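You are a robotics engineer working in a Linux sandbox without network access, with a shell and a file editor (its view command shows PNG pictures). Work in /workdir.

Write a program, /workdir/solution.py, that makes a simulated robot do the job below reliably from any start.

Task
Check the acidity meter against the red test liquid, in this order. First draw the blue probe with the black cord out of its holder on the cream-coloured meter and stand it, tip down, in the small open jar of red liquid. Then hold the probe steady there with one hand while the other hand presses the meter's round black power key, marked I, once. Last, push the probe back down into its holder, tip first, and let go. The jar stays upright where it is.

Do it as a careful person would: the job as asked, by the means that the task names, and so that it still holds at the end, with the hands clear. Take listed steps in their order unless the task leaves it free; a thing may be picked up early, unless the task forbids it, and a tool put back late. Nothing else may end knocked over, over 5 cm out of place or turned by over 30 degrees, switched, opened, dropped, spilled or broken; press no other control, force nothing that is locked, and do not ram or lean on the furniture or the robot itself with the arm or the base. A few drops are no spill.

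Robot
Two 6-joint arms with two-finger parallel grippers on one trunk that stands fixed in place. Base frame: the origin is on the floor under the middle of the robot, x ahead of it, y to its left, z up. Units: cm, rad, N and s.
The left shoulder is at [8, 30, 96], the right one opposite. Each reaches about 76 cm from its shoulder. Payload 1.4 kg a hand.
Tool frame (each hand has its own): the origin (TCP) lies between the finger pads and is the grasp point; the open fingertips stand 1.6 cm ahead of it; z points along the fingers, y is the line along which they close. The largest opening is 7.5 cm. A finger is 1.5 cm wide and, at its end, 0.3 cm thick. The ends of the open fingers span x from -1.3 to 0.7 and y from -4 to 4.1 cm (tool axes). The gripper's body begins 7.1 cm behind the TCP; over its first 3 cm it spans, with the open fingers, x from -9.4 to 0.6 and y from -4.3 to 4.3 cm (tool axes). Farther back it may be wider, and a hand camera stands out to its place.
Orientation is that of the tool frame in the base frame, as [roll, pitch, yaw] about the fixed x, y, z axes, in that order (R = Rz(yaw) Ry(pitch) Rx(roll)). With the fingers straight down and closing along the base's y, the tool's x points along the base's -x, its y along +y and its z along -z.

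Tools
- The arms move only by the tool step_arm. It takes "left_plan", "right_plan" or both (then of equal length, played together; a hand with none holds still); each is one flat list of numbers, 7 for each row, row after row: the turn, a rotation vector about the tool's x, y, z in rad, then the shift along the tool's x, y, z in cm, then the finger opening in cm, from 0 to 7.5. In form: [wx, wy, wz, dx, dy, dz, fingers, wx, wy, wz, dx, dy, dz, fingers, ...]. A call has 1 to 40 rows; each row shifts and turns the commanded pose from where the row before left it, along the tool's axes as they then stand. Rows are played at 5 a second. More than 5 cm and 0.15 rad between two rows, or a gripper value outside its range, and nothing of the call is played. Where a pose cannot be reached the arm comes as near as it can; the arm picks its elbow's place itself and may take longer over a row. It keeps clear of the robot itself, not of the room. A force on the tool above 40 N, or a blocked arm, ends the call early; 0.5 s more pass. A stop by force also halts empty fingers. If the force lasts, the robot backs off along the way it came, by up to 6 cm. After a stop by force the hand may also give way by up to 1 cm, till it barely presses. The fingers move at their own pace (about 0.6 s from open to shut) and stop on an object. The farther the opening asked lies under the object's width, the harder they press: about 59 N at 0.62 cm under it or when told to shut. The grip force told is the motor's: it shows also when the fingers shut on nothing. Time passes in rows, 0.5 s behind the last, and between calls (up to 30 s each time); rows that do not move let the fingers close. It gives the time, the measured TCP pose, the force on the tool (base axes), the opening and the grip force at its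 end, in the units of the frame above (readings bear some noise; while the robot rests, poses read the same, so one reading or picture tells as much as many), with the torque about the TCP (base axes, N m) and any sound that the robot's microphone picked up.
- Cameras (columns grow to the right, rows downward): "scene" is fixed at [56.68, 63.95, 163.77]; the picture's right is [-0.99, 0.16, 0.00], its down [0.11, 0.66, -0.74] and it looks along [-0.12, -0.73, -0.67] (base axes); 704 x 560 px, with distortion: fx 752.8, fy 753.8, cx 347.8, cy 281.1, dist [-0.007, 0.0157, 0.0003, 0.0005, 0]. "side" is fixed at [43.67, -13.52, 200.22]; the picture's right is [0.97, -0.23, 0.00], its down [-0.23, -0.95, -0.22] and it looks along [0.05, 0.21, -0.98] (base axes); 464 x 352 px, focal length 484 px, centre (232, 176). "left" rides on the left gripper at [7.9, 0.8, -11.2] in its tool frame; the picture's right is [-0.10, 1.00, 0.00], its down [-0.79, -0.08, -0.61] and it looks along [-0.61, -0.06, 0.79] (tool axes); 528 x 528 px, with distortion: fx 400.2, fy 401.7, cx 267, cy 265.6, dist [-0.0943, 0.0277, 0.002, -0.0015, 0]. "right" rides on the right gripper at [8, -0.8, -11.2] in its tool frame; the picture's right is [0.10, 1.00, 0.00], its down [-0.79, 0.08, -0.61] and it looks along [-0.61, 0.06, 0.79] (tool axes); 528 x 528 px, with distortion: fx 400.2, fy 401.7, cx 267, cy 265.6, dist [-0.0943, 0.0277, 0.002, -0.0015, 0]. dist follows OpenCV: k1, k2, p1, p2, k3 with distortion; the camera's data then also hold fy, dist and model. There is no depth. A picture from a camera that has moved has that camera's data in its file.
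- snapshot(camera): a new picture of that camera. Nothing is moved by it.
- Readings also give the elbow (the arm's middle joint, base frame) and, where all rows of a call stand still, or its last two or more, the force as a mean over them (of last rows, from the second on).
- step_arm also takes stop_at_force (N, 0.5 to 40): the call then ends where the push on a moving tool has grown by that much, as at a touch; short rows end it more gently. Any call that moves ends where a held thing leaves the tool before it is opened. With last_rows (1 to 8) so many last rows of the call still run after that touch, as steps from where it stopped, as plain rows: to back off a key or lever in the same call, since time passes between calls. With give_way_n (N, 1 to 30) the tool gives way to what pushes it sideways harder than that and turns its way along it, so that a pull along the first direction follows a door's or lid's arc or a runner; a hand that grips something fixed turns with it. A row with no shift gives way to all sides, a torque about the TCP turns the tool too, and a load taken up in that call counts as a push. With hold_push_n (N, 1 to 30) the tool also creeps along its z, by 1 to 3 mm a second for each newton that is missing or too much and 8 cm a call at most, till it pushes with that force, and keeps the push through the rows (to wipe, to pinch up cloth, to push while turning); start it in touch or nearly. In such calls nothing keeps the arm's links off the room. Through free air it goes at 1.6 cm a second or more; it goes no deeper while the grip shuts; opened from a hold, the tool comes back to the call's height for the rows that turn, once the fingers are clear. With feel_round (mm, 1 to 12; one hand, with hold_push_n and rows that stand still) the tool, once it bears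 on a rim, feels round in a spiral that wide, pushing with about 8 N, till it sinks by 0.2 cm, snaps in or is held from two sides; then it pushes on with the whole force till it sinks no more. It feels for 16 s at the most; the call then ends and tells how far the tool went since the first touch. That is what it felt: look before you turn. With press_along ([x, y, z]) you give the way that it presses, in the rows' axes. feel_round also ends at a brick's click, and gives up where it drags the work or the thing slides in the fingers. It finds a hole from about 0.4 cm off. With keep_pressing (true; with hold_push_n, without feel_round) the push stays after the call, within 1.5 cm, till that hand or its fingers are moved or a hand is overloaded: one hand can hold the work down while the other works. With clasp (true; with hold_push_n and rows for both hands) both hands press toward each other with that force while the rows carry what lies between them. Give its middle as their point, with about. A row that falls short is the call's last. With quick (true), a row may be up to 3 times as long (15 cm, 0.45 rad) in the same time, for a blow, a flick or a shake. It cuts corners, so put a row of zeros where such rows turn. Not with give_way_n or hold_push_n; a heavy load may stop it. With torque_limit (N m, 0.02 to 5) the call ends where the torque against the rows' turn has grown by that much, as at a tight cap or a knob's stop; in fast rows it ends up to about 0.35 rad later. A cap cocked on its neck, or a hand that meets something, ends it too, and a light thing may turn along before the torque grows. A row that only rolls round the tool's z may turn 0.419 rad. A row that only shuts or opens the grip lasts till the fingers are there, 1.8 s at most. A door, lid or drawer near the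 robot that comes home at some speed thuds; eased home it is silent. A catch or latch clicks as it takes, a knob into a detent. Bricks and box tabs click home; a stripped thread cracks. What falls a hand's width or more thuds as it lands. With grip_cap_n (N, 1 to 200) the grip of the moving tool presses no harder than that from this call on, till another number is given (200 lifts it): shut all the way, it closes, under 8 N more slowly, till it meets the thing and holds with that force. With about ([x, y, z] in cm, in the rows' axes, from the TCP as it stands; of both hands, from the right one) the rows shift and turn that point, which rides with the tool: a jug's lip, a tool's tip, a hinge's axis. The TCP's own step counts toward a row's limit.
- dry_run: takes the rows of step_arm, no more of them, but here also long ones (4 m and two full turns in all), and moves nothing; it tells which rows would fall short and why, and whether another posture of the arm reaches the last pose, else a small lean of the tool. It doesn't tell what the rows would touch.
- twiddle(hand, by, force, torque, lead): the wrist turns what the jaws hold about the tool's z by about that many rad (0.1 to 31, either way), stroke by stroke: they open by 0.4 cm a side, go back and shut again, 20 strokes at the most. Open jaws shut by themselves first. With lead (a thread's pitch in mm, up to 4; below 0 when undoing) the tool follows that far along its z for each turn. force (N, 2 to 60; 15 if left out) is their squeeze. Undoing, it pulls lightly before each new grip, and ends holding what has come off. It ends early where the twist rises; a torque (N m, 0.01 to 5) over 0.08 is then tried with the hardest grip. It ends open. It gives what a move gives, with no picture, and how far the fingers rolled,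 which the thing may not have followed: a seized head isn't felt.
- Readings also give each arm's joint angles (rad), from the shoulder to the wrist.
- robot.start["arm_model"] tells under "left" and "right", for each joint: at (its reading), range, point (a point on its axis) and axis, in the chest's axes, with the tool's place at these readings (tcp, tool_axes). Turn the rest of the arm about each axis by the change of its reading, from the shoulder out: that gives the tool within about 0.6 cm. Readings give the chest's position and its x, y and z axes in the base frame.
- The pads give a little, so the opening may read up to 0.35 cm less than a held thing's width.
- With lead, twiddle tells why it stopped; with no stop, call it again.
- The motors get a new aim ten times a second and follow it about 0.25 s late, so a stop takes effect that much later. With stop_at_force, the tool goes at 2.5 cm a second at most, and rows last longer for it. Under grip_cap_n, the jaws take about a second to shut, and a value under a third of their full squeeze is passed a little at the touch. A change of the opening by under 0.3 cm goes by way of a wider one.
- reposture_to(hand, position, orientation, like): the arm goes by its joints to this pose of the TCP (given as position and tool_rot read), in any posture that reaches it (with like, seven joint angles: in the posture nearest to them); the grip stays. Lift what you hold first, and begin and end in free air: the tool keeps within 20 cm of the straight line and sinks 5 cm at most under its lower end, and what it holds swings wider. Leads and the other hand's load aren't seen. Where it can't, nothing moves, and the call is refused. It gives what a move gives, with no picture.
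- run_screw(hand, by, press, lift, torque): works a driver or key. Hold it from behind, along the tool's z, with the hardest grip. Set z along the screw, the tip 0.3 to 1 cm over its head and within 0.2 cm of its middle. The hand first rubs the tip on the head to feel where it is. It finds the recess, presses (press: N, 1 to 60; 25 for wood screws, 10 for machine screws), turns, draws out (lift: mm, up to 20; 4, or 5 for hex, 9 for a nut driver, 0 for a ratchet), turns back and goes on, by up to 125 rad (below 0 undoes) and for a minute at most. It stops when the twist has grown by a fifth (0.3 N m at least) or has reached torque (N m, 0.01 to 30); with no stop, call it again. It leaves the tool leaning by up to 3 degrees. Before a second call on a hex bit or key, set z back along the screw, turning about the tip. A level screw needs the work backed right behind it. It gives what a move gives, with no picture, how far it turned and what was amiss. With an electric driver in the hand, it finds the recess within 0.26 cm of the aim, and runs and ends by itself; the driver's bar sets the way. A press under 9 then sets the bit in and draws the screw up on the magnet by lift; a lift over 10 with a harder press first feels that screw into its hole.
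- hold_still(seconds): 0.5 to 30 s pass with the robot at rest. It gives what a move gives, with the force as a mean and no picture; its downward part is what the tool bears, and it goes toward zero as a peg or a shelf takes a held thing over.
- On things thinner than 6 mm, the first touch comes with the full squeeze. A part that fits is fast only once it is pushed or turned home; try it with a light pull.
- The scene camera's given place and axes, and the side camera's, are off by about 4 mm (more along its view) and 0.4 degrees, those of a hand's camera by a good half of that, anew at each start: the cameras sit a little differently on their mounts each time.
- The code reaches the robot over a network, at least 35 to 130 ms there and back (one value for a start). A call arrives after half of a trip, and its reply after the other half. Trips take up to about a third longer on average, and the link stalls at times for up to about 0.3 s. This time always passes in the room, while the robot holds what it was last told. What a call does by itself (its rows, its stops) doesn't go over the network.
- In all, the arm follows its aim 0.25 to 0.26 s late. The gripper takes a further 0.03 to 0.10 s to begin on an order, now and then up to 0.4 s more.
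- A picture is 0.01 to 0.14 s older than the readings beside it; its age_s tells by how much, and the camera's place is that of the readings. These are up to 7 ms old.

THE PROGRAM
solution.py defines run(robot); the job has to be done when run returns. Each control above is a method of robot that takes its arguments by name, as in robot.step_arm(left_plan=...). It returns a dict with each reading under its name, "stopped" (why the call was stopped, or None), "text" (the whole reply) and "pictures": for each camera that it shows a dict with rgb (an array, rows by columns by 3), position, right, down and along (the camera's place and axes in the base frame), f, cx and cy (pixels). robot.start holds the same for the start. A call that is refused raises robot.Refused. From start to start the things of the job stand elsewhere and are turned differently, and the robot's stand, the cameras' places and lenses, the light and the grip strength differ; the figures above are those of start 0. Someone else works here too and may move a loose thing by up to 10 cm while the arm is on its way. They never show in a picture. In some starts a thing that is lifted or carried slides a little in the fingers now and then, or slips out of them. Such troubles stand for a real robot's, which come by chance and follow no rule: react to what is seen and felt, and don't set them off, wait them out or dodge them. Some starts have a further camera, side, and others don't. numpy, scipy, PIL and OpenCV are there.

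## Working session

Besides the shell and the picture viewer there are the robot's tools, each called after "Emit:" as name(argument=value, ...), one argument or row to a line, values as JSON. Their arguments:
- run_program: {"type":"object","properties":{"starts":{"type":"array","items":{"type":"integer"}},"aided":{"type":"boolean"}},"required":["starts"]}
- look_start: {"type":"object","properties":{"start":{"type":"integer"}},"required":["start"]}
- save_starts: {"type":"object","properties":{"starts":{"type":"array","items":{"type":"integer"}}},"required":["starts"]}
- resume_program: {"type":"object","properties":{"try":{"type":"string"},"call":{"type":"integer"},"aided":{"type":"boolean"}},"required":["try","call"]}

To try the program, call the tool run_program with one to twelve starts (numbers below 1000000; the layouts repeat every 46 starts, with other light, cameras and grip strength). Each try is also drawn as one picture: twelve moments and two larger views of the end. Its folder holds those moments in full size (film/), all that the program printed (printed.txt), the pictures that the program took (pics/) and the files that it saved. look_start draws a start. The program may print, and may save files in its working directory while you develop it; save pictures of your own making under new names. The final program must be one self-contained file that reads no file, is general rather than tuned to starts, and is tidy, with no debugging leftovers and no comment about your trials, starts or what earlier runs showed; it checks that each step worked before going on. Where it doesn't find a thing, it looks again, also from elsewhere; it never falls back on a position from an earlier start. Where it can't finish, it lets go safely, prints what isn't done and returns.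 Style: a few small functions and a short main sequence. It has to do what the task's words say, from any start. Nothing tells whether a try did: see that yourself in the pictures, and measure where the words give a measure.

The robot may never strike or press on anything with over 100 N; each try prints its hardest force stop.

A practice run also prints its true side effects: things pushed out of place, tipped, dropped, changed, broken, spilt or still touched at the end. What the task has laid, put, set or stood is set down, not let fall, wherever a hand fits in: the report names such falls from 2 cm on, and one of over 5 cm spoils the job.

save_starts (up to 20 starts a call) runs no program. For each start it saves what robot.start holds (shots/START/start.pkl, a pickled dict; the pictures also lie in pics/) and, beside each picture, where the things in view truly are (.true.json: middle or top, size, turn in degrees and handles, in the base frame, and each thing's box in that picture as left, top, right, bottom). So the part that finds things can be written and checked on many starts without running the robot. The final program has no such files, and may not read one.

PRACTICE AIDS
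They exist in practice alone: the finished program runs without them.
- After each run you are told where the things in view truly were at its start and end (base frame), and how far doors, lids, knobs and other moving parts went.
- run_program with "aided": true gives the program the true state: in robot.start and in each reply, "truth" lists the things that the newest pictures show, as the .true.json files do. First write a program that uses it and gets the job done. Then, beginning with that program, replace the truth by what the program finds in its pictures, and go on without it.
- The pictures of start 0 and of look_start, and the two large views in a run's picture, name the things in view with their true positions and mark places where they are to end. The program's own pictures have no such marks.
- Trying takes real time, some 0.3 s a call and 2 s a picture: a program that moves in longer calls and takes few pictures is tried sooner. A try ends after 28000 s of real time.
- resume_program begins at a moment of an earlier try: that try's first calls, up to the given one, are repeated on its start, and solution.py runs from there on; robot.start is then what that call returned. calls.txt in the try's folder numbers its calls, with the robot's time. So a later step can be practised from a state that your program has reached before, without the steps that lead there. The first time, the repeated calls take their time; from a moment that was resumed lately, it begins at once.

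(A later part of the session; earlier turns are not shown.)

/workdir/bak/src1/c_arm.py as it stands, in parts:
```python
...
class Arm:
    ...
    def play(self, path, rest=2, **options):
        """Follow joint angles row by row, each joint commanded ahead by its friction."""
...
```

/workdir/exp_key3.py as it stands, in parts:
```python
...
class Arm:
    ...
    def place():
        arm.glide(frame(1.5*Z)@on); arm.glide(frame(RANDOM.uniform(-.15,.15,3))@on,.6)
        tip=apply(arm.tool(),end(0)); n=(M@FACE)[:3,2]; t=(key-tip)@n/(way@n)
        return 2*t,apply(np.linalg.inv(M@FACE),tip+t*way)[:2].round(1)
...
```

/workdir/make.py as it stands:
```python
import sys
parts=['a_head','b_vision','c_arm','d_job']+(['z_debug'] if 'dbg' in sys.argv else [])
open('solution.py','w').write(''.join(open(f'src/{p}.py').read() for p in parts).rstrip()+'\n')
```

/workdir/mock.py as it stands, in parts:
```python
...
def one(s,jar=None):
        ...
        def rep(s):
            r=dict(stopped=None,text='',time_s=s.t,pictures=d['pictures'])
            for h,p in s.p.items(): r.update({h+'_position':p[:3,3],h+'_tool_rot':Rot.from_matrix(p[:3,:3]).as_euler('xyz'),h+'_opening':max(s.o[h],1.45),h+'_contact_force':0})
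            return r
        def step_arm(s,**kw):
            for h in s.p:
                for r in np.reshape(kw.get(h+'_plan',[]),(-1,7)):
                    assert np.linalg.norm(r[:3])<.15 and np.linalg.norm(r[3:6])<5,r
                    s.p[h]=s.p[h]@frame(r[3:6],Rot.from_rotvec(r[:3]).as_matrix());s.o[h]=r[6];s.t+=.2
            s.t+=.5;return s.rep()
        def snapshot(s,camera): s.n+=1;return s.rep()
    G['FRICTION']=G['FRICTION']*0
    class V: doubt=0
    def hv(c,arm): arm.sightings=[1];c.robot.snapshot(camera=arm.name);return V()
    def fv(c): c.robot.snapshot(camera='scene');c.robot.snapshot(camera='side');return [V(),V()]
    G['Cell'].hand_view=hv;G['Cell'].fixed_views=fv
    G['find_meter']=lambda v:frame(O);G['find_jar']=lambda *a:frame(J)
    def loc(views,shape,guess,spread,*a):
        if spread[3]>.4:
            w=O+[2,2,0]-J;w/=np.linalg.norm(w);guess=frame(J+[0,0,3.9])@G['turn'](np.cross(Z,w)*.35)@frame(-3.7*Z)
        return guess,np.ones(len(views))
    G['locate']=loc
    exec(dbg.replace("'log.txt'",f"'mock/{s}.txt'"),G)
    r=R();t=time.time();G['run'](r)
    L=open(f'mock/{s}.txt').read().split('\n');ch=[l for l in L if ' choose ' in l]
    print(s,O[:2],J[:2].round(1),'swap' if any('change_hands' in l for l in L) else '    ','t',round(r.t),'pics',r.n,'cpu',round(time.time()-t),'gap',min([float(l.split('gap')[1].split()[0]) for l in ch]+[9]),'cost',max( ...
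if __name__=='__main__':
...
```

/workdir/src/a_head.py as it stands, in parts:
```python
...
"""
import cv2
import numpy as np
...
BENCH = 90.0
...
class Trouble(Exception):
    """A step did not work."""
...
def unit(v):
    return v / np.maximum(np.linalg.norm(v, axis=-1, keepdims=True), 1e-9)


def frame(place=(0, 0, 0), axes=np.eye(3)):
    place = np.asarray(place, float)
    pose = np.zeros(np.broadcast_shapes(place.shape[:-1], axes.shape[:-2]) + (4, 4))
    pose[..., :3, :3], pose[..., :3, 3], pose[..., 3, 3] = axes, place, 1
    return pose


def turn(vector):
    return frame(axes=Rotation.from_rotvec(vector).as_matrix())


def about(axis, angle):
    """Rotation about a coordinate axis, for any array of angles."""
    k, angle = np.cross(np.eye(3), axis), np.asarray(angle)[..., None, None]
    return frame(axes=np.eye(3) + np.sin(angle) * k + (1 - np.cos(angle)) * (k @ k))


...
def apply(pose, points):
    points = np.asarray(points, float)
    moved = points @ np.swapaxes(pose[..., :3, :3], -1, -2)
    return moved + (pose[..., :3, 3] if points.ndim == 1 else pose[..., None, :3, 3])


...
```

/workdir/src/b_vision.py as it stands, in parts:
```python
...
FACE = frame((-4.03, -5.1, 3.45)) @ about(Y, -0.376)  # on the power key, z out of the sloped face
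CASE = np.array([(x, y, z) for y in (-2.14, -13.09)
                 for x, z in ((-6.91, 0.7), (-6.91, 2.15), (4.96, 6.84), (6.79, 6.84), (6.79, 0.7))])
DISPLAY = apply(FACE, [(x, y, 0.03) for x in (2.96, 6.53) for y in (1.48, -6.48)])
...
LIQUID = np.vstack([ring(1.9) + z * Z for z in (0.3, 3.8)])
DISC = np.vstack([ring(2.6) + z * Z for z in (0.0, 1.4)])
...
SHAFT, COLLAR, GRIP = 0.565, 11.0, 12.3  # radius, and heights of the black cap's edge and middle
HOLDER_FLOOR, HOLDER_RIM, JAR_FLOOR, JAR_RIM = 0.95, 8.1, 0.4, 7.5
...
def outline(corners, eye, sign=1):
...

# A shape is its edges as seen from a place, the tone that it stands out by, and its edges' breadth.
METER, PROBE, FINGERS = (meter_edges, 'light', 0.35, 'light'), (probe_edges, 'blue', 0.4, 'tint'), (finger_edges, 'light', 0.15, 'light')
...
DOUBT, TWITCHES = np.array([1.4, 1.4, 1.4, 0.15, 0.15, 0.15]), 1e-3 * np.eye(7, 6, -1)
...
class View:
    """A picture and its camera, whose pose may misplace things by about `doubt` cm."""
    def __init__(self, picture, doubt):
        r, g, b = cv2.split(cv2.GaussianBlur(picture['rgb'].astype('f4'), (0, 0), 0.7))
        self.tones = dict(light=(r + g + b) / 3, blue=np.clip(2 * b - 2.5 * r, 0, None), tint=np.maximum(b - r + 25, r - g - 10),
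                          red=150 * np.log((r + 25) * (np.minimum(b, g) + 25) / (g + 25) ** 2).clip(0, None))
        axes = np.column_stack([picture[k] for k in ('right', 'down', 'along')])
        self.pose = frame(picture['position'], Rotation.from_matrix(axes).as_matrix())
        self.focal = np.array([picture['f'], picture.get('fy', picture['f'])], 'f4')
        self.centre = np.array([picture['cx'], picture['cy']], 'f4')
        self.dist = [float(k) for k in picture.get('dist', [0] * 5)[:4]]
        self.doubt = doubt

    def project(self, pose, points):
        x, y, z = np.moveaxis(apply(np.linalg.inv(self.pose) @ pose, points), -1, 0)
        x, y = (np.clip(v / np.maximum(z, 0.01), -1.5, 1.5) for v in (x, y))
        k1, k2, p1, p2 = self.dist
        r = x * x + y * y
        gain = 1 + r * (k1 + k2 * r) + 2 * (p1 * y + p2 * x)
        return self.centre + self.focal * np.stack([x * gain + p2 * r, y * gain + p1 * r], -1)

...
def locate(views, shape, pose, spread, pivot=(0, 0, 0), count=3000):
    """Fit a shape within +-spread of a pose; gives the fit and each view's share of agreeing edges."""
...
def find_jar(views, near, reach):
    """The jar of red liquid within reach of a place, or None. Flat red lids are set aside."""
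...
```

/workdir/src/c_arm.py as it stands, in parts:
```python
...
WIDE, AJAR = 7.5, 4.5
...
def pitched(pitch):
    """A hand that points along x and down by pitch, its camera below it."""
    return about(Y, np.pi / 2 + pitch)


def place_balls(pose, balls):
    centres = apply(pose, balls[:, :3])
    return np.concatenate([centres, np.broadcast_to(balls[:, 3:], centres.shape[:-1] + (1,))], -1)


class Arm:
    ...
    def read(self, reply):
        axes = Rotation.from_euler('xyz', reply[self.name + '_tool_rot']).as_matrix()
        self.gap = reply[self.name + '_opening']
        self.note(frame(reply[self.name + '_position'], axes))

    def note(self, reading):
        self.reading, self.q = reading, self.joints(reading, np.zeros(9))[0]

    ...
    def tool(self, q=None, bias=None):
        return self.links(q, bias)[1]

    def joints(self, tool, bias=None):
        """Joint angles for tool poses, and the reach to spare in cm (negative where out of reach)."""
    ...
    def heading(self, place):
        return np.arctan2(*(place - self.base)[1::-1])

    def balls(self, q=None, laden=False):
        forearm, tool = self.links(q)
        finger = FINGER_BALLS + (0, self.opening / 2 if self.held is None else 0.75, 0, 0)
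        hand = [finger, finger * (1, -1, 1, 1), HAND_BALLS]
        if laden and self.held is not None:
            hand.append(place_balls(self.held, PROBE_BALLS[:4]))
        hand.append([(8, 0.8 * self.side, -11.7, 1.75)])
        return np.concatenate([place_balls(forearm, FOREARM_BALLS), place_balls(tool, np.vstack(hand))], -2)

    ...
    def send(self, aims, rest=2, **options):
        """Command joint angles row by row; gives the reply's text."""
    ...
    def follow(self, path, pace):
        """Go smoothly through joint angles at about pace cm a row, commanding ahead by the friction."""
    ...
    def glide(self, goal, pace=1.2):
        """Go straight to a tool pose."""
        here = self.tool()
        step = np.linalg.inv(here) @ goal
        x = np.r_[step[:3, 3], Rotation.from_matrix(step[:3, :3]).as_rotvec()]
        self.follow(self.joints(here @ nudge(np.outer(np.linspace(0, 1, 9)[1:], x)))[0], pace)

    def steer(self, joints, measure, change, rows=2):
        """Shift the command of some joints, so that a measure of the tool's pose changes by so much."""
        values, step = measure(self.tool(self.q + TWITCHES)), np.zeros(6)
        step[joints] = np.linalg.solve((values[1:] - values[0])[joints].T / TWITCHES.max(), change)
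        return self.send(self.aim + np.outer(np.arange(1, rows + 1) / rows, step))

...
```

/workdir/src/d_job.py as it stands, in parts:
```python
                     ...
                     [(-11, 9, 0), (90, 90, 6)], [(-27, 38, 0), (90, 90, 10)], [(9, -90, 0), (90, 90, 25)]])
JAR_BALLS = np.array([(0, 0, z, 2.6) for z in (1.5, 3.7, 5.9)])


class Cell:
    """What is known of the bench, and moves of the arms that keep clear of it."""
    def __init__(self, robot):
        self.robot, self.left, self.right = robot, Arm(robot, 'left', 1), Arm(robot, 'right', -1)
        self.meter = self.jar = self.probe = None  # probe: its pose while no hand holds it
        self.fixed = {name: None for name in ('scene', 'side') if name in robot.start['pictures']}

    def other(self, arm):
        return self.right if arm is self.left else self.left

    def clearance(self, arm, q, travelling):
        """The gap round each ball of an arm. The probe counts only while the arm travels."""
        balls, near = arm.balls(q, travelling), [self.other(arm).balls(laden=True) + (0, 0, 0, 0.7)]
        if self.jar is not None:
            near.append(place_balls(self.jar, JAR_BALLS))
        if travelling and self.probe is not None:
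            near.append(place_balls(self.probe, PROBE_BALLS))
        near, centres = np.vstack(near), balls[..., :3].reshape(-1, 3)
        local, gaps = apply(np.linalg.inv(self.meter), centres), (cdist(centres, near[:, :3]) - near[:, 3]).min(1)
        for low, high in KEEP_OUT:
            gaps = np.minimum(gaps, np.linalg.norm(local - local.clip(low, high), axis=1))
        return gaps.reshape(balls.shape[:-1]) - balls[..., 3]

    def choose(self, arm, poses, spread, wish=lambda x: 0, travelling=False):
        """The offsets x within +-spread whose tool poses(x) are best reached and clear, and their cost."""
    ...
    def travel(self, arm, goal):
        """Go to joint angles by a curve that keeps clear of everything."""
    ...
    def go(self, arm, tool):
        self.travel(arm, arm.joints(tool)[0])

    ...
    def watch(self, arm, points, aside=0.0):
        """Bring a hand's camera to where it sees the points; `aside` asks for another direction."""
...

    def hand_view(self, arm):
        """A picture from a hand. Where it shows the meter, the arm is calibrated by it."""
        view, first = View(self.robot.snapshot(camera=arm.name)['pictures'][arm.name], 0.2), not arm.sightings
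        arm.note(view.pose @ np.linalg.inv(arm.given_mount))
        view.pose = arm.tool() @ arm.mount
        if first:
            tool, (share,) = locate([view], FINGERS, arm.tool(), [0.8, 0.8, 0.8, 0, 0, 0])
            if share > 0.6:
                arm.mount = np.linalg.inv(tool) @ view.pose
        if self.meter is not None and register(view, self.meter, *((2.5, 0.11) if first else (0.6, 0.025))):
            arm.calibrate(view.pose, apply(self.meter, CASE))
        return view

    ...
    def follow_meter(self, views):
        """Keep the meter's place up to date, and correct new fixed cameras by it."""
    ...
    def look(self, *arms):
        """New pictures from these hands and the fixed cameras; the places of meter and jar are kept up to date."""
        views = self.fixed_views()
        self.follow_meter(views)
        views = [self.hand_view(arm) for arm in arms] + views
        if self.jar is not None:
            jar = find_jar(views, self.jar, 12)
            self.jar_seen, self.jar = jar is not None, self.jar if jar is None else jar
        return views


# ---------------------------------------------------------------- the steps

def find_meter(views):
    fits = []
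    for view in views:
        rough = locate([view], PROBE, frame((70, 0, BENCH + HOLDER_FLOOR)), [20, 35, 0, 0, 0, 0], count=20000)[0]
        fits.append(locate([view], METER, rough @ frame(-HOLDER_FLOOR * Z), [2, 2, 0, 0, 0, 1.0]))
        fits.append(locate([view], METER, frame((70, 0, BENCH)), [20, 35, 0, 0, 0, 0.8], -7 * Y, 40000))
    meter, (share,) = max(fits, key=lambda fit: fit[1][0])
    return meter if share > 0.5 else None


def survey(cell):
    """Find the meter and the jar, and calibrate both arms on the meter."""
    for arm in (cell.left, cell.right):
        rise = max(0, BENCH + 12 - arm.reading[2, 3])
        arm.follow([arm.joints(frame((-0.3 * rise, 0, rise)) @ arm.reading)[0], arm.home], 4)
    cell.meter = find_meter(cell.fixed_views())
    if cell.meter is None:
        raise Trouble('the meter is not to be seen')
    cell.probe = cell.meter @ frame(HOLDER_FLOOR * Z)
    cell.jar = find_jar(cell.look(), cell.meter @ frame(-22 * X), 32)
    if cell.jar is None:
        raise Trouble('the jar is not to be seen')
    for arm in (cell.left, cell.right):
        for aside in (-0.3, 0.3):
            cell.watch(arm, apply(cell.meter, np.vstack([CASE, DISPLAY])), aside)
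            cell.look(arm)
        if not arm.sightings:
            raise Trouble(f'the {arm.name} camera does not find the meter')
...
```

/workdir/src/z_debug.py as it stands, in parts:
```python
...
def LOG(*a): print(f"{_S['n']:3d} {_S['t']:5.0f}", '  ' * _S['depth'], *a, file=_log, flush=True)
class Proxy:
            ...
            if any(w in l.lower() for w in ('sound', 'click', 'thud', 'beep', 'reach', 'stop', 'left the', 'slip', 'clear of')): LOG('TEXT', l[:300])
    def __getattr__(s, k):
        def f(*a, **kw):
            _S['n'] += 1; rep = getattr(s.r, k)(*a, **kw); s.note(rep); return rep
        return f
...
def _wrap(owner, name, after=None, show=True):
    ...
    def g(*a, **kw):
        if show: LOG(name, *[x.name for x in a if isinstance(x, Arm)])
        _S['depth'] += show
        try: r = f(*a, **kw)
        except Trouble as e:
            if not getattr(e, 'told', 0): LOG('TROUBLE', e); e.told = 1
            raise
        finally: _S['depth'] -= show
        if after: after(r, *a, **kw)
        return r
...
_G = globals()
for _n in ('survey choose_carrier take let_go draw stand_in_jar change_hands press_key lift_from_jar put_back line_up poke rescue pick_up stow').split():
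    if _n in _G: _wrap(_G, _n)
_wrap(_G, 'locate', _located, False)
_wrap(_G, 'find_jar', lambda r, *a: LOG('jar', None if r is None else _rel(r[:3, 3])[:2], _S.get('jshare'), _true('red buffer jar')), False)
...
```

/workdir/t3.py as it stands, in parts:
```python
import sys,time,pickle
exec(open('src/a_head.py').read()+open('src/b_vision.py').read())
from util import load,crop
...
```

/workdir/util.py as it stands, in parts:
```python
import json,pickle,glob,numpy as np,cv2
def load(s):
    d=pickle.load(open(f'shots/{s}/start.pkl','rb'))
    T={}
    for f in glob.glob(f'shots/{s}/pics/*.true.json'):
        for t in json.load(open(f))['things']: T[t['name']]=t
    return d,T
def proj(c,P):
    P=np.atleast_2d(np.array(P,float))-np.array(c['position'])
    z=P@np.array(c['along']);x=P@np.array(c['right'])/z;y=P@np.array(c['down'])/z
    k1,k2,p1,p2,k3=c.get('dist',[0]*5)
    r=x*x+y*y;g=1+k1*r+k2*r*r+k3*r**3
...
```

View /workdir/m.png

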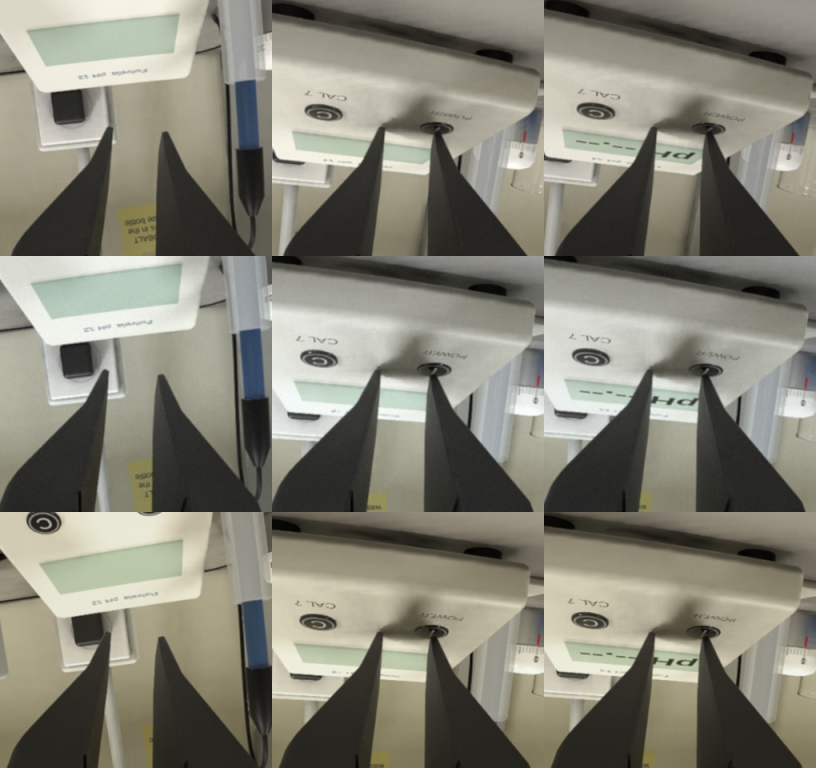

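```bash
cd /workdir; mkdir -p bak/src3; cp src/* bak/src3/
python - <<'E'
import re
p='src/c_arm.py'; s=open(p).read()
i=s.index('    def steer(')
s=s[:i]+'''    def steer(self, joints, measure, change, rows=1):
        """Shift the command of some joints, so that a measure of the tool's pose changes by so much."""
        values, step = measure(self.tool(self.q + TWITCHES)), np.zeros(6)
        step[joints] = np.linalg.solve((values[1:] - values[0])[joints].T / TWITCHES.max(), change)
        rows = max(rows, int(abs(step).sum() / 0.14) + 1)
        return self.send(self.aim + np.outer(np.arange(1, rows + 1) / rows, step))

    def centre(self, point, goal, within=0.1):
        """Bring a point that hangs below the wrist over a goal. The wrist does it, as it sticks least."""
        for _ in range(10):
            miss = (goal - apply(self.tool(), point))[:2]
            if np.hypot(*miss) > within:
                self.steer([3, 4], lambda tool: apply(tool, point)[:, :2], 0.7 * miss, int(np.hypot(*miss) / 0.5) + 2)

    def lower(self, by):
        """Command the tool down by the shoulder alone: near the bench that leaves its place as it is."""
        self.steer([1], lambda tool: tool[:, 2:3, 3], [-by], int(abs(by) / 0.4) + 2)

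    def level(self, point, height, within=0.35, falling=False):
        """Bring a point of the tool to a height, or as far down as it will go. A command goes unanswered
        while friction takes it up, unless the tool was falling already; beyond that the tool is borne."""
        miss, unanswered, still = apply(self.tool(), point)[2] - height, 1.6 * falling, not falling
        for _ in range(16):
            if abs(miss) < within or unanswered > 2.9:
                return
            step = np.sign(miss) * max(abs(np.clip(0.7 * miss, -3, 0.7)), 0.5 if still else 0.2)
            self.lower(step)
            fell = miss + height - apply(self.tool(), point)[2]
            unanswered = 0 if step < 0 else 1.6 if fell > 0.6 * step else unanswered + step - fell
            miss, still = miss - fell, abs(fell) < 0.1

    def fingers(self, opening):
        self.opening = opening
        self.send([], rest=6, grip_cap_n=35)
'''
s=s.replace('''    def balls(self, q=None, laden=False):''','''    def above(self, tool, by):
        """Joint angles for a tool pose that is raised by the shoulder alone, which needs no further reach."""
        return self.joints(tool)[0] - np.eye(6)[1] * by / np.linalg.norm(tool[:3, 3] - self.base)

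    def probe(self):
        return self.tool() @ self.held

    def balls(self, q=None, laden=False):''')
open(p,'w').write(s)

p='src/b_vision.py'; s=open(p).read()
i=s.index('# A shape is its'); j=s.index('SURE =')
s=s[:i]+'''# A shape: its edges as seen from a place, the tone to find it by, its edges' breadth, the tone to fit it by.
METER = (meter_edges, 'light', 0.35, 'light')
PROBE = (probe_edges, 'blue', 0.4, 'tint')
FINGERS = (finger_edges, 'light', 0.15, 'light')
JAR = (lambda eye: outline(LIQUID, eye), 'red', 0.55, 'red')
LID = (lambda eye: outline(DISC, eye), 'red', 0.55, 'red')
'''+s[j:]
s=s.replace("""blue=np.clip(2 * b - 2.5 * r, 0, None), tint=np.maximum(b - r + 25, r - g - 10),
""","""blue=np.clip(2 * b - 2.5 * r, 0, None),
                          tint=np.maximum(b - r + 25, r - g - 10),
""")
s+='''

def find_meter(views):
    """The meter's pose, or None. It is sought by its own shape and by the blue probe in its holder."""
    fits = []
    for view in views:
        rough = locate([view], PROBE, frame((70, 0, BENCH + HOLDER_FLOOR)), [20, 35, 0, 0, 0, 0], count=20000)[0]
        fits.append(locate([view], METER, rough @ frame(-HOLDER_FLOOR * Z), [2, 2, 0, 0, 0, 1.0]))
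        fits.append(locate([view], METER, frame((70, 0, BENCH)), [20, 35, 0, 0, 0, 0.8], -7 * Y, 40000))
    meter, (share,) = max(fits, key=lambda fit: fit[1][0])
    return meter if share > 0.5 else None


def see_probe(views, guess, spread, pivot):
    """The probe's pose near a guess, from at least two pictures."""
    pose, shares = locate(views, PROBE, guess, spread, pivot * Z, 6000)
    if np.sort(shares)[-2] < 0.15 or shares.max() < 0.25:
        raise Trouble('the probe is not to be seen')
    return pose


def ink(view, meter):
    """The share of the meter's display that is dark."""
    grid = np.stack(np.meshgrid(np.linspace(3.4, 6.1, 30), np.linspace(-6, 1, 70), 0), -1)[:, :, 0]
    light = cv2.remap(view.tones['light'], view.project(meter @ FACE, grid).astype('f4'), None, cv2.INTER_LINEAR)
    return np.mean(light < 0.68 * np.percentile(light, 70))
'''
open(p,'w').write(s)

s=open('src/d_job.py').read()
cell=s[:s.index('# ---------------------------------------------------------------- the steps')]
cell=cell.replace("JAR_BALLS = np.array([(0, 0, z, 2.6) for z in (1.5, 3.7, 5.9)])\n","")
cell=cell.replace('''        if self.jar is not None:
            near.append(place_balls(self.jar, JAR_BALLS))
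''','')
cell=cell.replace('''        return gaps.reshape(balls.shape[:-1]) - balls[..., 3]
''','''        if self.jar is not None:  # the jar tips easily and is given 1 cm more
            x, y, z = (centres - self.jar[:3, 3]).T
            gaps = np.minimum(gaps, np.hypot((np.hypot(x, y) - 2.3).clip(0), (z - JAR_RIM).clip(0)) - 1)
        return gaps.reshape(balls.shape[:-1]) - balls[..., 3]
''')
cell=cell.replace('''        self.meter = self.jar = self.probe = None  # probe: its pose while no hand holds it
''','''        self.meter = self.jar = self.probe = None  # probe: its pose while no hand holds it
        self.carrier = self.style = None  # the hand that reaches the holder, and its grip on the probe
        self.jar_seen, self.first_ink = False, None
''')
i=cell.index('    def hand_view('); j=cell.index('        if first:')
cell=cell[:i]+'''    def glance(self, arm):
        """A picture from a hand."""
        view = View(self.robot.snapshot(camera=arm.name)['pictures'][arm.name], 0.2)
        arm.note(view.pose @ np.linalg.inv(arm.given_mount))
        view.pose = arm.tool() @ arm.mount
        return view

    def hand_view(self, arm):
        """A picture from a hand, by which the arm is calibrated where it shows the meter."""
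        view, first = self.glance(arm), not arm.sightings
'''+cell[j:]
cell=cell.replace('''        self.follow_meter(views)
        views = [self''','''        if self.meter is not None:
            self.follow_meter(views)
        views = [self''')
cell=cell.rstrip()+'''

    def seek(self, name, find):
        """Find a thing with the fixed cameras or, failing that, with the hands' cameras from several places."""
        found = find(self.look())
        for arm, swing in ((self.right, 0.8), (self.left, 0.8), (self.right, 1.2), (self.left, 1.2)):
            if found is None:
                arm.follow([arm.home - np.eye(6)[0] * swing * arm.side], 4)
                found = find(self.look(arm))
                arm.follow([arm.home], 4)
        if found is None:
            raise Trouble(f'the {name} is not to be seen')
        return found


'''
open('src/d_cell.py','w').write(cell)
E
cat > src/e_job.py <<'E'
# ---------------------------------------------------------------- planning

DEPTHS = np.array([-1.3, 0.3, 1.8, 3.5, 5.3, HOLDER_RIM - HOLDER_FLOOR])  # of the tip under the holder's rim
TIPS = np.array([(0.75, 1.25, 1.7), (0.75, -1.25, 1.7)])  # corners of the finger that presses and the one that rests
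EASY = (0.25, 0.3)  # the grip where reach sets no bounds


def grip(spin, pitch, depth):
    """The tool's pose on the probe's cap, in the probe's frame; depth: the cap's place along the fingers."""
    return about(Z, spin) @ frame(GRIP * Z) @ pitched(pitch) @ frame(np.multiply.outer(-depth, Z))


def backed(rise, lengths):
    """Shifts of the tool backward and, by the angles `rise`, upward."""
    way = np.outer(np.cos(rise), Z) + np.outer(abs(np.sin(rise)), X)
    return frame(-way[:, None] * np.array(lengths)[:, None])


def holder_path(cell, arm, spin, lean):
    """Probe poses down the holder. It leans towards the arm by a share of the holder's play."""
    inside = np.maximum(DEPTHS, 0) / 2
    tilt = abs(lean[:, None]) * np.minimum(0.16, 0.22 / (inside + 0.01))
    return (frame(cell.meter[:3, 3] + np.outer(HOLDER_RIM - inside, Z)) @ about(Z, arm.heading(cell.meter[:3, 3]))
            @ about(Y, -tilt) @ about(Z, spin[:, None]) @ frame(np.outer(inside - DEPTHS, Z)))


def choose_carrier(cell):
    """The hand that takes the probe out and back, and its grip. The left is best: the key is on the right."""
    options = []
    for arm, handicap in ((cell.left, 0), (cell.right, 10)):
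        def poses(x):
            path = holder_path(cell, arm, x[:, 0], x[:, 1]) @ grip(0, 0.2 + x[:, 2], 0.3 + x[:, 3])[:, None]
            return np.concatenate([path, path[:, -1:] @ backed(x[:, 4], (3.5, 7))], 1)
        with suppress(Trouble):
            _, x, cost = cell.choose(arm, poses, [0.6, 1, 0.45, 0.6, 1.2])
            options.append((cost + handicap, arm, (0.2 + x[2], 0.3 + x[3])))
    if not options:
        raise Trouble('the holder is out of reach')
    return min(options, key=lambda option: option[0])[1:]


def way_into_holder(cell, arm, spin=0.0, freedom=0.6):
    """Tool poses that bring the held probe from over the holder down to its floor."""
    def poses(x):
        path = holder_path(cell, arm, spin + x[:, 0], x[:, 1]) @ np.linalg.inv(arm.held)
        return np.concatenate([path, path[:, -1:] @ backed(x[:, 2], (3.5, 7))], 1)
    return cell.choose(arm, poses, [freedom, 1, 1.2])[0][:-2]


def way_into_jar(cell, arm):
    """Tool poses that bring the held probe from over the jar down to its floor."""
    def poses(x):
        stand = (frame(cell.jar[:3, 3] + 3.5 * Z) @ about(Z, arm.heading(cell.jar[:3, 3]) + x[:, 0])
                 @ about(Y, x[:, 1]) @ frame(-3.5 * Z) @ np.linalg.inv(arm.held))
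        return frame(np.outer((JAR_RIM + 1.3, 5, JAR_FLOOR + 0.5), Z)) @ stand[:, None]
    return cell.choose(arm, poses, [1.0, 0.18])[0]


def way_to_probe(cell, arm, style):
    """Tool poses from before the standing probe to its cap."""
    axis = cell.probe[:3, 2]
    probe = frame(cell.probe[:3, 3]) @ turn(unit(np.cross(Z, axis)) * np.arccos(axis[2].clip(-1, 1)))

    def poses(x):
        return (probe @ grip(arm.heading(probe[:3, 3]) + x[:, 0], *style))[:, None] @ backed(x[:, 1], (6, 3, 0))
    return cell.choose(arm, poses, [1.0, 1.2])[0]


def over_key(cell, arm):
    """The tool's pose with one fingertip 1.2 cm over the case and the other a little higher over the power key."""
    face = cell.meter @ FACE

    def poses(x):
        hand = about(Z, arm.heading(face[:3, 3]) + x[:, 0]) @ pitched(0.46 + abs(x[:, 1]))
        nx, ny, _ = (face[:3, 2] @ hand[:, :3, :3]).T
        flat = frame(apply(face, -0.15 * Z)) @ hand @ about(Z, np.arctan(ny / nx)) @ frame(-TIPS[0])
        rolled = flat @ frame(TIPS[1]) @ about(Z, 0.16 / np.hypot(nx, ny)) @ frame(-TIPS[1])
        return frame(np.outer((1.2, 0.7), Z)) @ rolled[:, None]
    return cell.choose(arm, poses, [0.6, 0.3])[0][0]


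# ---------------------------------------------------------------- where the probe is

def in_holder(cell, probe, deeper=-0.5):
    """Whether the probe passes through the holder's mouth, its tip deeper than so far under the rim."""
    tip, axis = probe[:3, 3] - apply(cell.meter, HOLDER_RIM * Z), probe[:3, 2]
    return axis[2] > 0.8 and -tip[2] > deeper and np.hypot(*(tip - axis * min(tip[2], 0) / axis[2])[:2]) < 0.75


def in_jar(cell, probe, deeper=-1.0):
    tip = probe[:3, 3] - apply(cell.jar, JAR_RIM * Z)
    return probe[2, 2] > 0.8 and -tip[2] > deeper and np.hypot(*tip[:2]) < 2.3


def sights(cell, place):
    """Points for a camera to keep in view while the probe is at this place."""
    mast = np.array([(x, -x, z) for z in (0, 5, 10, 15) for x in (1, -1)]) + np.r_[place[:2], BENCH]
    if np.hypot(*(place - cell.meter[:3, 3])[:2]) > 3:
        return mast
    return np.vstack([apply(cell.meter, CASE), mast * (1, 1, 8 / 15) + (8 + 7 / 15 * BENCH) * Z])


def see_held(cell, arm, free=True):
    """The pose of the held probe. While it hangs free, this also tells how it lies in the hand."""
    pose = see_probe(cell.look(arm, cell.other(arm)), arm.probe(), [1.2, 0.8, 2.5, 0.15, 0.35, 0], GRIP)
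    if free:
        arm.held = np.linalg.inv(arm.tool()) @ pose
    return pose


def find_probe(cell, views):
    """The pose of the probe while no hand holds it, or None."""
    guesses = ((cell.meter @ frame(HOLDER_FLOOR * Z), [0.5, 0.5, 0.4, 0.1, 0.1, 0]),
               (cell.jar @ frame(JAR_FLOOR * Z), [1, 1, 0.4, 0.45, 0.45, 0]))
    for guess, spread in guesses:
        with suppress(Trouble):
            return see_probe(views, guess, spread, 3.5)
    return None


# ---------------------------------------------------------------- handling the probe

def take(cell, arm, style):
    """Grasp the standing probe by its cap."""
    arm.fingers(AJAR)
    for _ in range(4):
        expected = apply(cell.probe, GRIP * Z)
        cell.go(arm, way_to_probe(cell, arm, style)[0])
        views = cell.look(arm, cell.other(arm))
        views[0].doubt = 0.03
        cell.probe = see_probe(views, cell.probe, [1, 1, 0.6, 0.1, 0.1, 0], 4)
        way = way_to_probe(cell, arm, style)
        if max(np.linalg.norm(apply(cell.probe, GRIP * Z) - expected), np.linalg.norm(way[0] - arm.tool()) / 2) < 1.5:
            break
    arm.follow(arm.joints(way[1:])[0], 1.2)
    arm.level(0 * Z, way[-1, 2, 3])
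    arm.fingers(0)
    arm.held, cell.probe = np.linalg.inv(grip(0, *style)), None
    if not 1.0 < arm.gap < 1.8:
        let_go(cell, arm)
        raise Trouble('the fingers missed the probe')


def let_go(cell, arm):
    """Open the fingers and draw them back from the probe."""
    cell.probe, arm.held = arm.probe(), None
    arm.fingers(AJAR)
    way = cell.choose(arm, lambda x: arm.tool() @ backed(x[:, 0], (3.5, 7)), [1.2])[0]
    arm.follow(arm.joints(way)[0], 1.2)


def lift_out(cell, arm):
    """Draw the held probe up out of the holder or the jar, till its tip is seen to be clear."""
    probe, rim = arm.probe(), BENCH + HOLDER_RIM
    if in_holder(cell, probe):
        spin = np.arctan2(probe[1, 0], probe[0, 0]) - arm.heading(cell.meter[:3, 3])
        arm.follow(arm.joints(way_into_holder(cell, arm, spin, 0)[-2::-1])[0], 1.0)
    else:
        arm.glide(frame((rim + 1.3 - probe[2, 3]) * Z) @ arm.tool())
    for _ in range(4):
        arm.level(arm.held[:3, 3], rim + 2.4, 0.6)
        if see_held(cell, arm)[2, 3] > rim + 1.2:
            return
    raise Trouble('the probe does not come clear')


def line_up(cell, arm, way, mouth, within, aside):
    """Bring the probe's tip right over a mouth(), in the pose that the way into it begins with."""
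    helper, tip, off, tilt = cell.other(arm), None, np.inf, 0
    for _ in range(9):
        if off > 2.5:
            cell.rest(helper)
            cell.travel(arm, arm.above(way(cell, arm)[0], 3.5))
            cell.watch(helper, sights(cell, mouth()), aside)
        else:
            if off > 1.0 or tilt > 0.08:
                arm.glide(frame(1.2 * Z) @ way(cell, arm)[0])
            arm.level(arm.held[:3, 3], mouth()[2] + 1.2, 0.5)
            arm.centre(arm.held[:3, 3], mouth(), within / 2.5)
        probe = see_held(cell, arm)
        tip = probe[:3, 3] - mouth()
        off, tilt = np.hypot(*tip[:2]), np.linalg.norm(probe[:3, 2] - (way(cell, arm)[0] @ arm.held)[:3, 2])
        if off < within and tilt < 0.08 and 0.2 < tip[2] < 2.2:
            return arm.centre(arm.held[:3, 3], mouth(), within / 1.7)
    if off > 2 * within:
        raise Trouble('the probe does not come into line')


def settle_in_jar(cell, arm, way):
    arm.follow(arm.joints(way)[0], 0.9)
    arm.level(arm.held[:3, 3], BENCH + JAR_FLOOR - 0.2, 0.2, falling=True)
    if not in_jar(cell, see_held(cell, arm, False), JAR_RIM - 1.6):
        raise Trouble('the probe does not stand in the jar')


def stand_in_jar(cell, arm):
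    """Carry the probe over the jar and lower it to the jar's floor."""
    for aside in (0, -0.5, 0.5):
        line_up(cell, arm, way_into_jar, lambda: apply(cell.jar, JAR_RIM * Z), 0.7, aside)
        if cell.jar_seen:
            return settle_in_jar(cell, arm, way_into_jar(cell, arm))
    raise Trouble('the jar is not to be seen')


def change_hands(cell, giver, taker, style):
    """Leave the probe standing in the jar and take it anew."""
    let_go(cell, giver)
    views = cell.look(giver, cell.other(giver))
    cell.probe = see_probe(views, cell.jar @ frame(JAR_FLOOR * Z), [1, 1, 0.4, 0.45, 0.45, 0], 3.5)
    take(cell, taker, style)
    down = way_into_jar(cell, taker)[-1]
    taker.glide(frame(0.8 * Z) @ down, 0.7)
    settle_in_jar(cell, taker, down[None])


def stand_in_holder(cell, arm):
    """Carry the probe to its holder and push it down in."""
    def mouth():  # aimed a little short, as the tip swings outward on its way down
        return apply(cell.meter, HOLDER_RIM * Z) - 0.22 * unit((cell.meter[:3, 3] - arm.base) * (1, 1, 0))
    for aside in (0, -0.4, 0.4):
        line_up(cell, arm, way_into_holder, mouth, 0.2, aside)
        arm.level(arm.held[:3, 3], BENCH + HOLDER_RIM - 1.7)
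        if in_holder(cell, see_held(cell, arm), 0.8):
            break
        arm.level(arm.held[:3, 3], BENCH + HOLDER_RIM + 2)
    else:
        raise Trouble('the probe does not go into its holder')
    probe = arm.probe()
    spin = np.arctan2(probe[1, 0], probe[0, 0]) - arm.heading(cell.meter[:3, 3])
    arm.follow(arm.joints(way_into_holder(cell, arm, spin, 0)[3:])[0], 0.8)
    for _ in range(3):
        arm.level(arm.held[:3, 3], BENCH + HOLDER_FLOOR - 0.05, 0.15, falling=True)
        if in_holder(cell, see_held(cell, arm), DEPTHS[-1] - 0.4):
            return
    raise Trouble('the probe does not go home')


def fetch(cell):
    """Find the probe, take it with the hand that suits the holder best, and draw it out."""
    cell.carrier, cell.style = choose_carrier(cell)
    cell.watch(cell.other(cell.carrier), sights(cell, cell.probe[:3, 3]), 0.4 * cell.carrier.side)
    take(cell, cell.carrier, cell.style)
    lift_out(cell, cell.carrier)


# ---------------------------------------------------------------- the key

def hover(cell, arm):
    """Bring the hand over the power key, where its camera sees the display; gives the display's dark share."""
    for _ in range(4):
        key = apply(cell.meter, FACE[:3, 3])
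        cell.travel(arm, arm.above(over_key(cell, arm), 5))
        view = cell.look(arm)[0]
        if np.linalg.norm(apply(cell.meter, FACE[:3, 3]) - key) < 0.4:
            break
    return ink(view, cell.meter)


def press(cell, arm):
    """Rest one finger on the case to steady the hand, and roll the other onto the key till the display answers."""
    def tips(tool):  # the height of the pressing finger, and where the resting one is
        return apply(np.linalg.inv(cell.meter @ FACE) @ tool, TIPS).reshape(-1, 6)[:, [2, 4, 5]]

    def roll(down, rows=1):
        return 'click' in arm.steer([3, 4, 5], tips, [-down, 0, 0], rows)
    near = over_key(cell, arm)
    rest = apply(near, TIPS[1]) - 1.2 * Z
    arm.glide(near)
    arm.centre(TIPS[1], rest)
    arm.lower(apply(arm.tool(), TIPS[1])[2] - rest[2] + 1.8)
    clicked = roll(tips(arm.tool())[0] @ (1, 0, -1) - 0.22, 4)
    if clicked or any(roll(0.015) for _ in range(22)):
        before = ink(cell.glance(arm), cell.meter)
        for _ in range(5):
            roll(0.015)
            if abs(ink(cell.glance(arm), cell.meter) - before) > 0.025:
                break
    roll(-0.35)
    arm.lower(-5)


def press_key(cell, arm):
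    """Press the power key once, and leave the meter time for its reading."""
    arm.fingers(2.2)
    for _ in range(4):
        shown = hover(cell, arm)
        cell.first_ink = shown if cell.first_ink is None else cell.first_ink
        if abs(shown - cell.first_ink) > 0.04:
            return cell.robot.hold_still(seconds=10)
        press(cell, arm)
    raise Trouble('the power key does not answer')


# ---------------------------------------------------------------- the job

def survey(cell):
    """Find the meter, the jar and the probe, and calibrate both arms on the meter."""
    for arm in (cell.left, cell.right):
        rise = max(0, BENCH + 12 - arm.reading[2, 3])
        arm.follow([arm.joints(frame((-0.3 * rise, 0, rise)) @ arm.reading)[0], arm.home], 4)
    cell.meter = cell.seek('meter', find_meter)
    cell.probe = cell.meter @ frame(HOLDER_FLOOR * Z)
    cell.jar = cell.seek('jar', lambda views: find_jar(views, cell.meter @ frame(-22 * X), 32))
    for arm in (cell.left, cell.right):
        for aside in (-0.3, 0.3):
            cell.watch(arm, apply(cell.meter, np.vstack([CASE, DISPLAY])), aside)
            cell.look(arm)
        cell.rest(arm)
        if not arm.sightings:
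            raise Trouble(f'the {arm.name} camera does not find the meter')


def measure(cell):
    """Stand the probe in the red liquid, and hold it there with the left hand while the right presses the key."""
    fetch(cell)
    stand_in_jar(cell, cell.carrier)
    if cell.carrier is cell.right or abs(np.linalg.inv(cell.left.held)[2, 3] - GRIP) > 1:
        change_hands(cell, cell.carrier, cell.left, EASY if cell.carrier is cell.right else cell.style)
    press_key(cell, cell.right)


def put_back(cell):
    """Push the probe back into its holder."""
    if cell.left.held is not None:
        cell.watch(cell.right, sights(cell, cell.jar[:3, 3]))
        if cell.carrier is cell.right:
            change_hands(cell, cell.left, cell.right, cell.style)
        lift_out(cell, cell.carrier)
    elif in_holder(cell, cell.probe, DEPTHS[-1] - 0.5):
        return
    else:
        fetch(cell)
    stand_in_holder(cell, cell.carrier)
    clear_hands(cell)
    if not in_holder(cell, cell.probe, DEPTHS[-1] - 0.5):
        raise Trouble('the probe has not stayed in its holder')


def clear_hands(cell):
    """Let go of the probe where it stands safely, draw both arms back and see where the probe is."""
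    for arm in (cell.left, cell.right):
        if arm.held is not None:
            arm.fingers(0)
            for stand in (stand_in_jar, stand_in_holder):
                if arm.gap > 0.7 and not (in_jar(cell, arm.probe(), 0) or in_holder(cell, arm.probe(), 0.5)):
                    with suppress(Trouble):
                        stand(cell, arm)
            if arm.gap > 0.7 and arm.probe()[2, 3] > BENCH + 1.4:
                arm.level(arm.held[:3, 3], BENCH + JAR_FLOOR)
            let_go(cell, arm)
    for arm in (cell.carrier or cell.left, cell.left, cell.right):
        cell.rest(arm)
    if cell.jar is not None:
        cell.probe = cell.seek('probe', lambda views: find_probe(cell, views))


def attempt(cell, step, what):
    """Try a step up to three times, with cleared hands after each failure; tells whether it worked."""
    for _ in range(3):
        try:
            step(cell)
            return True
        except (Trouble, cell.robot.Refused) as trouble:
            why = trouble
        with suppress(Trouble, cell.robot.Refused):
            clear_hands(cell)
    print(f'Not done: {what} ({why}).')
    return False


def run(robot):
    cell = Cell(robot)
    if attempt(cell, survey, 'the whole job'):
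        attempt(cell, measure, 'the reading in the red liquid')
        attempt(cell, put_back, 'putting the probe back')
E
git mv 2>/dev/null; rm src/d_job.py
sed -i 's/^import cv2$/from contextlib import suppress\n\nimport cv2/' src/a_head.py
sed -i "s/'d_job'/'d_cell','e_job'/" make.py mock.py
python - <<'E'
p='/workdir/src/z_debug.py'; s=open(p).read()
s=s.replace("'survey choose_carrier take let_go draw stand_in_jar change_hands press_key lift_from_jar put_back line_up poke rescue pick_up stow'","'survey choose_carrier take let_go lift_out stand_in_jar stand_in_holder settle_in_jar change_hands press_key put_back line_up press hover pick_up clear_hands fetch measure'")
s=s.replace("def __getattr__(s, k):","def __getattr__(s, k):\n        if k == 'Refused': return s.r.Refused")
s=s.replace("_wrap(_G, 'locate'","_wrap(_G, 'ink', lambda r, *a: LOG('ink', round(r, 3), 'key', round(100 * _S['truth'].get('meter power key', {}).get('now', 0))), False)\n_wrap(_G, 'locate'")
s=s.replace("if not getattr(e, 'told', 0): LOG('TROUBLE', e); e.told = 1","if not getattr(e, 'told', 0):\n                LOG('TROUBLE', name, e); e.told = 1\n                if name != 'choose': print('T', _S['n'], name, e)")
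open(p,'w').write(s)
p='/workdir/mock.py'; s=open(p).read()
s=s.replace("        start=d\n","        start=d\n        class Refused(Exception): pass\n        def hold_still(s,seconds): return s.rep()\n")
s=s.replace("G['Cell'].hand_view=hv;","G['Cell'].hand_view=G['Cell'].glance=hv;G['Cell'].follow_meter=lambda *a:0;I=iter([0]+[.2]*99);G['ink']=lambda *a:next(I);")
s=s.replace("[l.split('TROUBLE')[1] for l in L if 'TROUBLE' in l]","[l.split('TROUBLE')[1] for l in L if 'TROUBLE' in l][:4]")
open(p,'w').write(s)
E
export OMP_NUM_THREADS=1 OPENBLAS_NUM_THREADS=1; (time python mock.py 0 3) 2>&1 | tail; tail -3 mock/0.txt
```

```text
    for s in sys.argv[1:]: one(int(s))
                           ~~~^^^^^^^^
  File "/workdir/mock.py", line 40, in one
    print(s,O[:2],J[:2].round(1),'swap' if any('change_hands' in l for l in L) else '    ','t',round(r.t),'pics',r.n,'cpu',round(time.time()-t),'gap',min([float(l.split('gap')[1].split()[0]) for l in ch]+[9]),'cost',max([float(l.split('cost')[1].split()[0]) for l in ch]+[0]),[l.split('TROUBLE')[1] for l in L if 'TROUBLE' in l][:4],flush=True)
                                                                                                                                                                 ~~~~~~~~~~~~~~^^^
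IndexError: list index out of range

real	0m9.235s
user	0m8.622s
sys	0m0.523s
    raise LinAlgError("SVD did not converge")
numpy.linalg.LinAlgError: SVD did not converge
```

```bash
cd /workdir; grep -n "" mock/0.txt | sed -n '1,200p' | grep -vE "follow|watch|jar \[" | tail -32 | cut -c1-170
```

```text
33: 26    46          choose l [ 0.23 -0.03] cost 0.1 gap 3.5 spare 4.0
36: 31    54        probe [0.   0.   8.45] tip [0.   0.   0.95] tilt 0.0 [1. 1. 1. 1.] 
37: 31    54          choose l [0.23 0.  ] cost 0.1 gap 3.5 spare 4.0
39: 33    62          gap l 1.45
40: 33    62      lift_out left
41: 33    62          choose l [-0.   -0.16 -0.01] cost 0.1 gap 3.4 spare 1.5
43: 35    69           steer l [1] [-0.07  0.04 10.18] [-15.   5.  -1.] lag [ 0.  0. -0.  0.  0.  0.] gap 1.45
45: 39    69        probe [-0.31  0.17 17.67] tip [-0.07  0.04 10.18] tilt 2.1 [1. 1. 1. 1.] 
46: 39    69    stand_in_jar left
47: 39    69      line_up left
48: 39    69  Traceback (most recent call last):
49:  File "<string>", line 71, in run
50:  File "<string>", line 989, in run
51:  File "<string>", line 976, in attempt
52:  File "<string>", line 31, in g
53:  File "<string>", line 931, in measure
54:  File "<string>", line 31, in g
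55:  File "<string>", line 814, in stand_in_jar
56:  File "<string>", line 31, in g
57:  File "<string>", line 787, in line_up
58:  File "<string>", line 525, in rest
59:  File "<string>", line 518, in travel
60:  File "<string>", line 31, in g
62:  File "<string>", line 383, in send
63:  File "scipy/spatial/transform/_rotation.pyx", line 1159, in scipy.spatial.transform._rotation.Rotation.from_matrix
65:    u, s, vh = gufunc(a, signature=signature)
66:               ~~~~~~^^^^^^^^^^^^^^^^^^^^^^^^
68:    raise LinAlgError("SVD did not converge")
69:numpy.linalg.LinAlgError: SVD did not converge
70:
```

```bash
cd /workdir; sed -i "s/G\['FRICTION'\]\*0/G['FRICTION']*1e-6/; s/if ' choose ' in l\]/if ' choose ' in l and 'cost' in l]/" mock.py
export OMP_NUM_THREADS=1 OPENBLAS_NUM_THREADS=1; (python mock.py $(seq 0 2 45) > o0.txt 2>&1 & python mock.py $(seq 1 2 45) > o1.txt 2>&1; wait); cat o0.txt o1.txt | sort -n | sed 's/  */ /g' | cut -c1-200
```

```text
0 [68.5 -2.4] [52.9 13.9] t 227 pics 64 cpu 11 gap 0.7 cost 24.6 []
1 [68.5 7.6] [48.7 22.3] t 230 pics 64 cpu 12 gap 0.7 cost 25.2 []
2 [ 68.5 -12.4] [ 46.8 -10.6] t 224 pics 64 cpu 7 gap 0.7 cost 24.2 []
3 [78.5 -2.4] [44.4 5.5] swap t 323 pics 88 cpu 10 gap 0.7 cost 55.1 [' choose the left arm has no room there']
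4 [73.5 -7.4] [60.6 -1.9] swap t 321 pics 88 cpu 10 gap 0.7 cost 55.3 [' choose the left arm has no room there']
5 [78.5 -2.4] [45.4 -2. ] swap t 328 pics 88 cpu 8 gap 0.6 cost 55.7 [' choose the left arm has no room there']
6 [ 68.5 -12.4] [49.9 8.8] t 234 pics 64 cpu 5 gap 0.7 cost 24.2 []
7 [78.5 -2.4] [49.3 6.2] swap t 320 pics 88 cpu 9 gap 0.6 cost 55.8 [' choose the left arm has no room there']
8 [73.5 2.6] [43.5 1.9] t 241 pics 64 cpu 9 gap 0.7 cost 24.8 []
9 [73.5 -7.4] [57.5 2.2] swap t 304 pics 88 cpu 11 gap 0.6 cost 24.3 []
10 [68.5 -7.4] [49.8 -0.2] t 223 pics 64 cpu 8 gap 0.7 cost 24.4 []
11 [73.5 -7.4] [60.1 -2.9] swap t 316 pics 88 cpu 10 gap 0.7 cost 24.3 [' choose the left arm has no room there']
12 [68.5 -2.4] [48.4 2.9] t 224 pics 64 cpu 11 gap 0.7 cost 24.6 []
13 [68.5 7.6] [37.4 21.4] t 238 pics 64 cpu 11 gap 0.7 cost 25.2 []
14 [68.5 -2.4] [53.9 -5.7] t 223 pics 64 cpu 11 gap 0.4 cost 84.6 []
15 [ 68.5 -12.4] [ 40. -13.8] t 226 pics 64 cpu 8 gap 0.7 cost 24.2 []
16 [73.5 -7.4] [42.7 -8.9] t 240 pics 64 cpu 6 gap 0.7 cost 24.3 []
17 [73.5 -2.4] [54.4 3.5] t 223 pics 64 cpu 9 gap 0.7 cost 24.5 []
18 [ 68.5 -12.4] [ 45.6 -16.8] t 225 pics 64 cpu 9 gap 0.4 cost 32.3 []
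19 [68.5 7.6] [54.7 15.1] t 231 pics 64 cpu 14 gap 0.7 cost 25.2 []
20 [68.5 -2.4] [43.9 -3.7] t 224 pics 64 cpu 12 gap 0.7 cost 24.7 []
21 [68.5 -2.4] [54. 6.4] t 230 pics 64 cpu 11 gap 0.7 cost 24.6 []
22 [73.5 -2.4] [44.3 5.5] t 241 pics 64 cpu 6 gap 0.7 cost 24.5 []
23 [73.5 -7.4] [44.2 5.1] t 244 pics 64 cpu 6 gap 0.7 cost 24.3 []
24 [68.5 7.6] [38.7 14.9] t 237 pics 64 cpu 13 gap 0.7 cost 25.2 []
25 [73.5 -7.4] [ 51.3 -11.5] t 238 pics 64 cpu 8 gap 0.4 cost 34.6 []
26 [73.5 -2.4] [57.1 15.3] t 236 pics 64 cpu 9 gap 0.7 cost 24.5 []
27 [78.5 -2.4] [44.6 12.9] swap t 319 pics 88 cpu 8 gap 0.6 cost 55.7 [' choose the left arm has no room there']
28 [68.5 7.6] [45. 0.3] t 236 pics 64 cpu 13 gap 0.4 cost 51.6 []
29 [73.5 -7.4] [40.7 -6.4] t 241 pics 64 cpu 5 gap 0.7 cost 24.3 []
30 [ 68.5 -12.4] [49.5 4.2] t 230 pics 64 cpu 7 gap 0.7 cost 24.2 []
31 [ 68.5 -12.4] [55.5 4.3] t 230 pics 64 cpu 7 gap 0.7 cost 24.2 []
32 [68.5 7.6] [43.9 11. ] t 237 pics 64 cpu 12 gap 0.7 cost 25.2 []
33 [68.5 2.6] [55.8 15.3] t 226 pics 64 cpu 11 gap 0.7 cost 24.9 []
34 [68.5 -2.4] [54.3 -5.7] t 223 pics 64 cpu 12 gap 0.4 cost 81.1 []
35 [73.5 -7.4] [58.6 -7.8] t 236 pics 64 cpu 9 gap 0.5 cost 31.1 []
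36 [68.5 -2.4] [42.8 10.4] t 230 pics 64 cpu 11 gap 0.7 cost 24.6 []
37 [68.5 -2.4] [45.7 3.1] t 223 pics 64 cpu 11 gap 0.7 cost 24.6 []
38 [68.5 7.6] [48. 7.1] t 231 pics 64 cpu 13 gap 0.6 cost 27.1 []
39 [68.5 -2.4] [47.3 3. ] t 222 pics 64 cpu 12 gap 0.7 cost 24.6 []
40 [73.5 -7.4] [40.1 -6.5] t 242 pics 64 cpu 7 gap 0.7 cost 24.3 []
41 [ 68.5 -22.4] [ 50. -10.7] swap t 302 pics 88 cpu 11 gap 0.7 cost 24.0 [' choose the left arm has no room there']
42 [73.5 -7.4] [58.9 7.3] t 239 pics 64 cpu 7 gap 0.7 cost 24.3 []
43 [ 68.5 -12.4] [54.2 4.8] t 231 pics 64 cpu 7 gap 0.7 cost 24.2 []
44 [68.5 7.6] [47.8 7.3] t 231 pics 64 cpu 13 gap 0.6 cost 26.7 []
45 [73.5 -7.4] [50.5 4.4] t 241 pics 64 cpu 7 gap 0.7 cost 24.3 []
```

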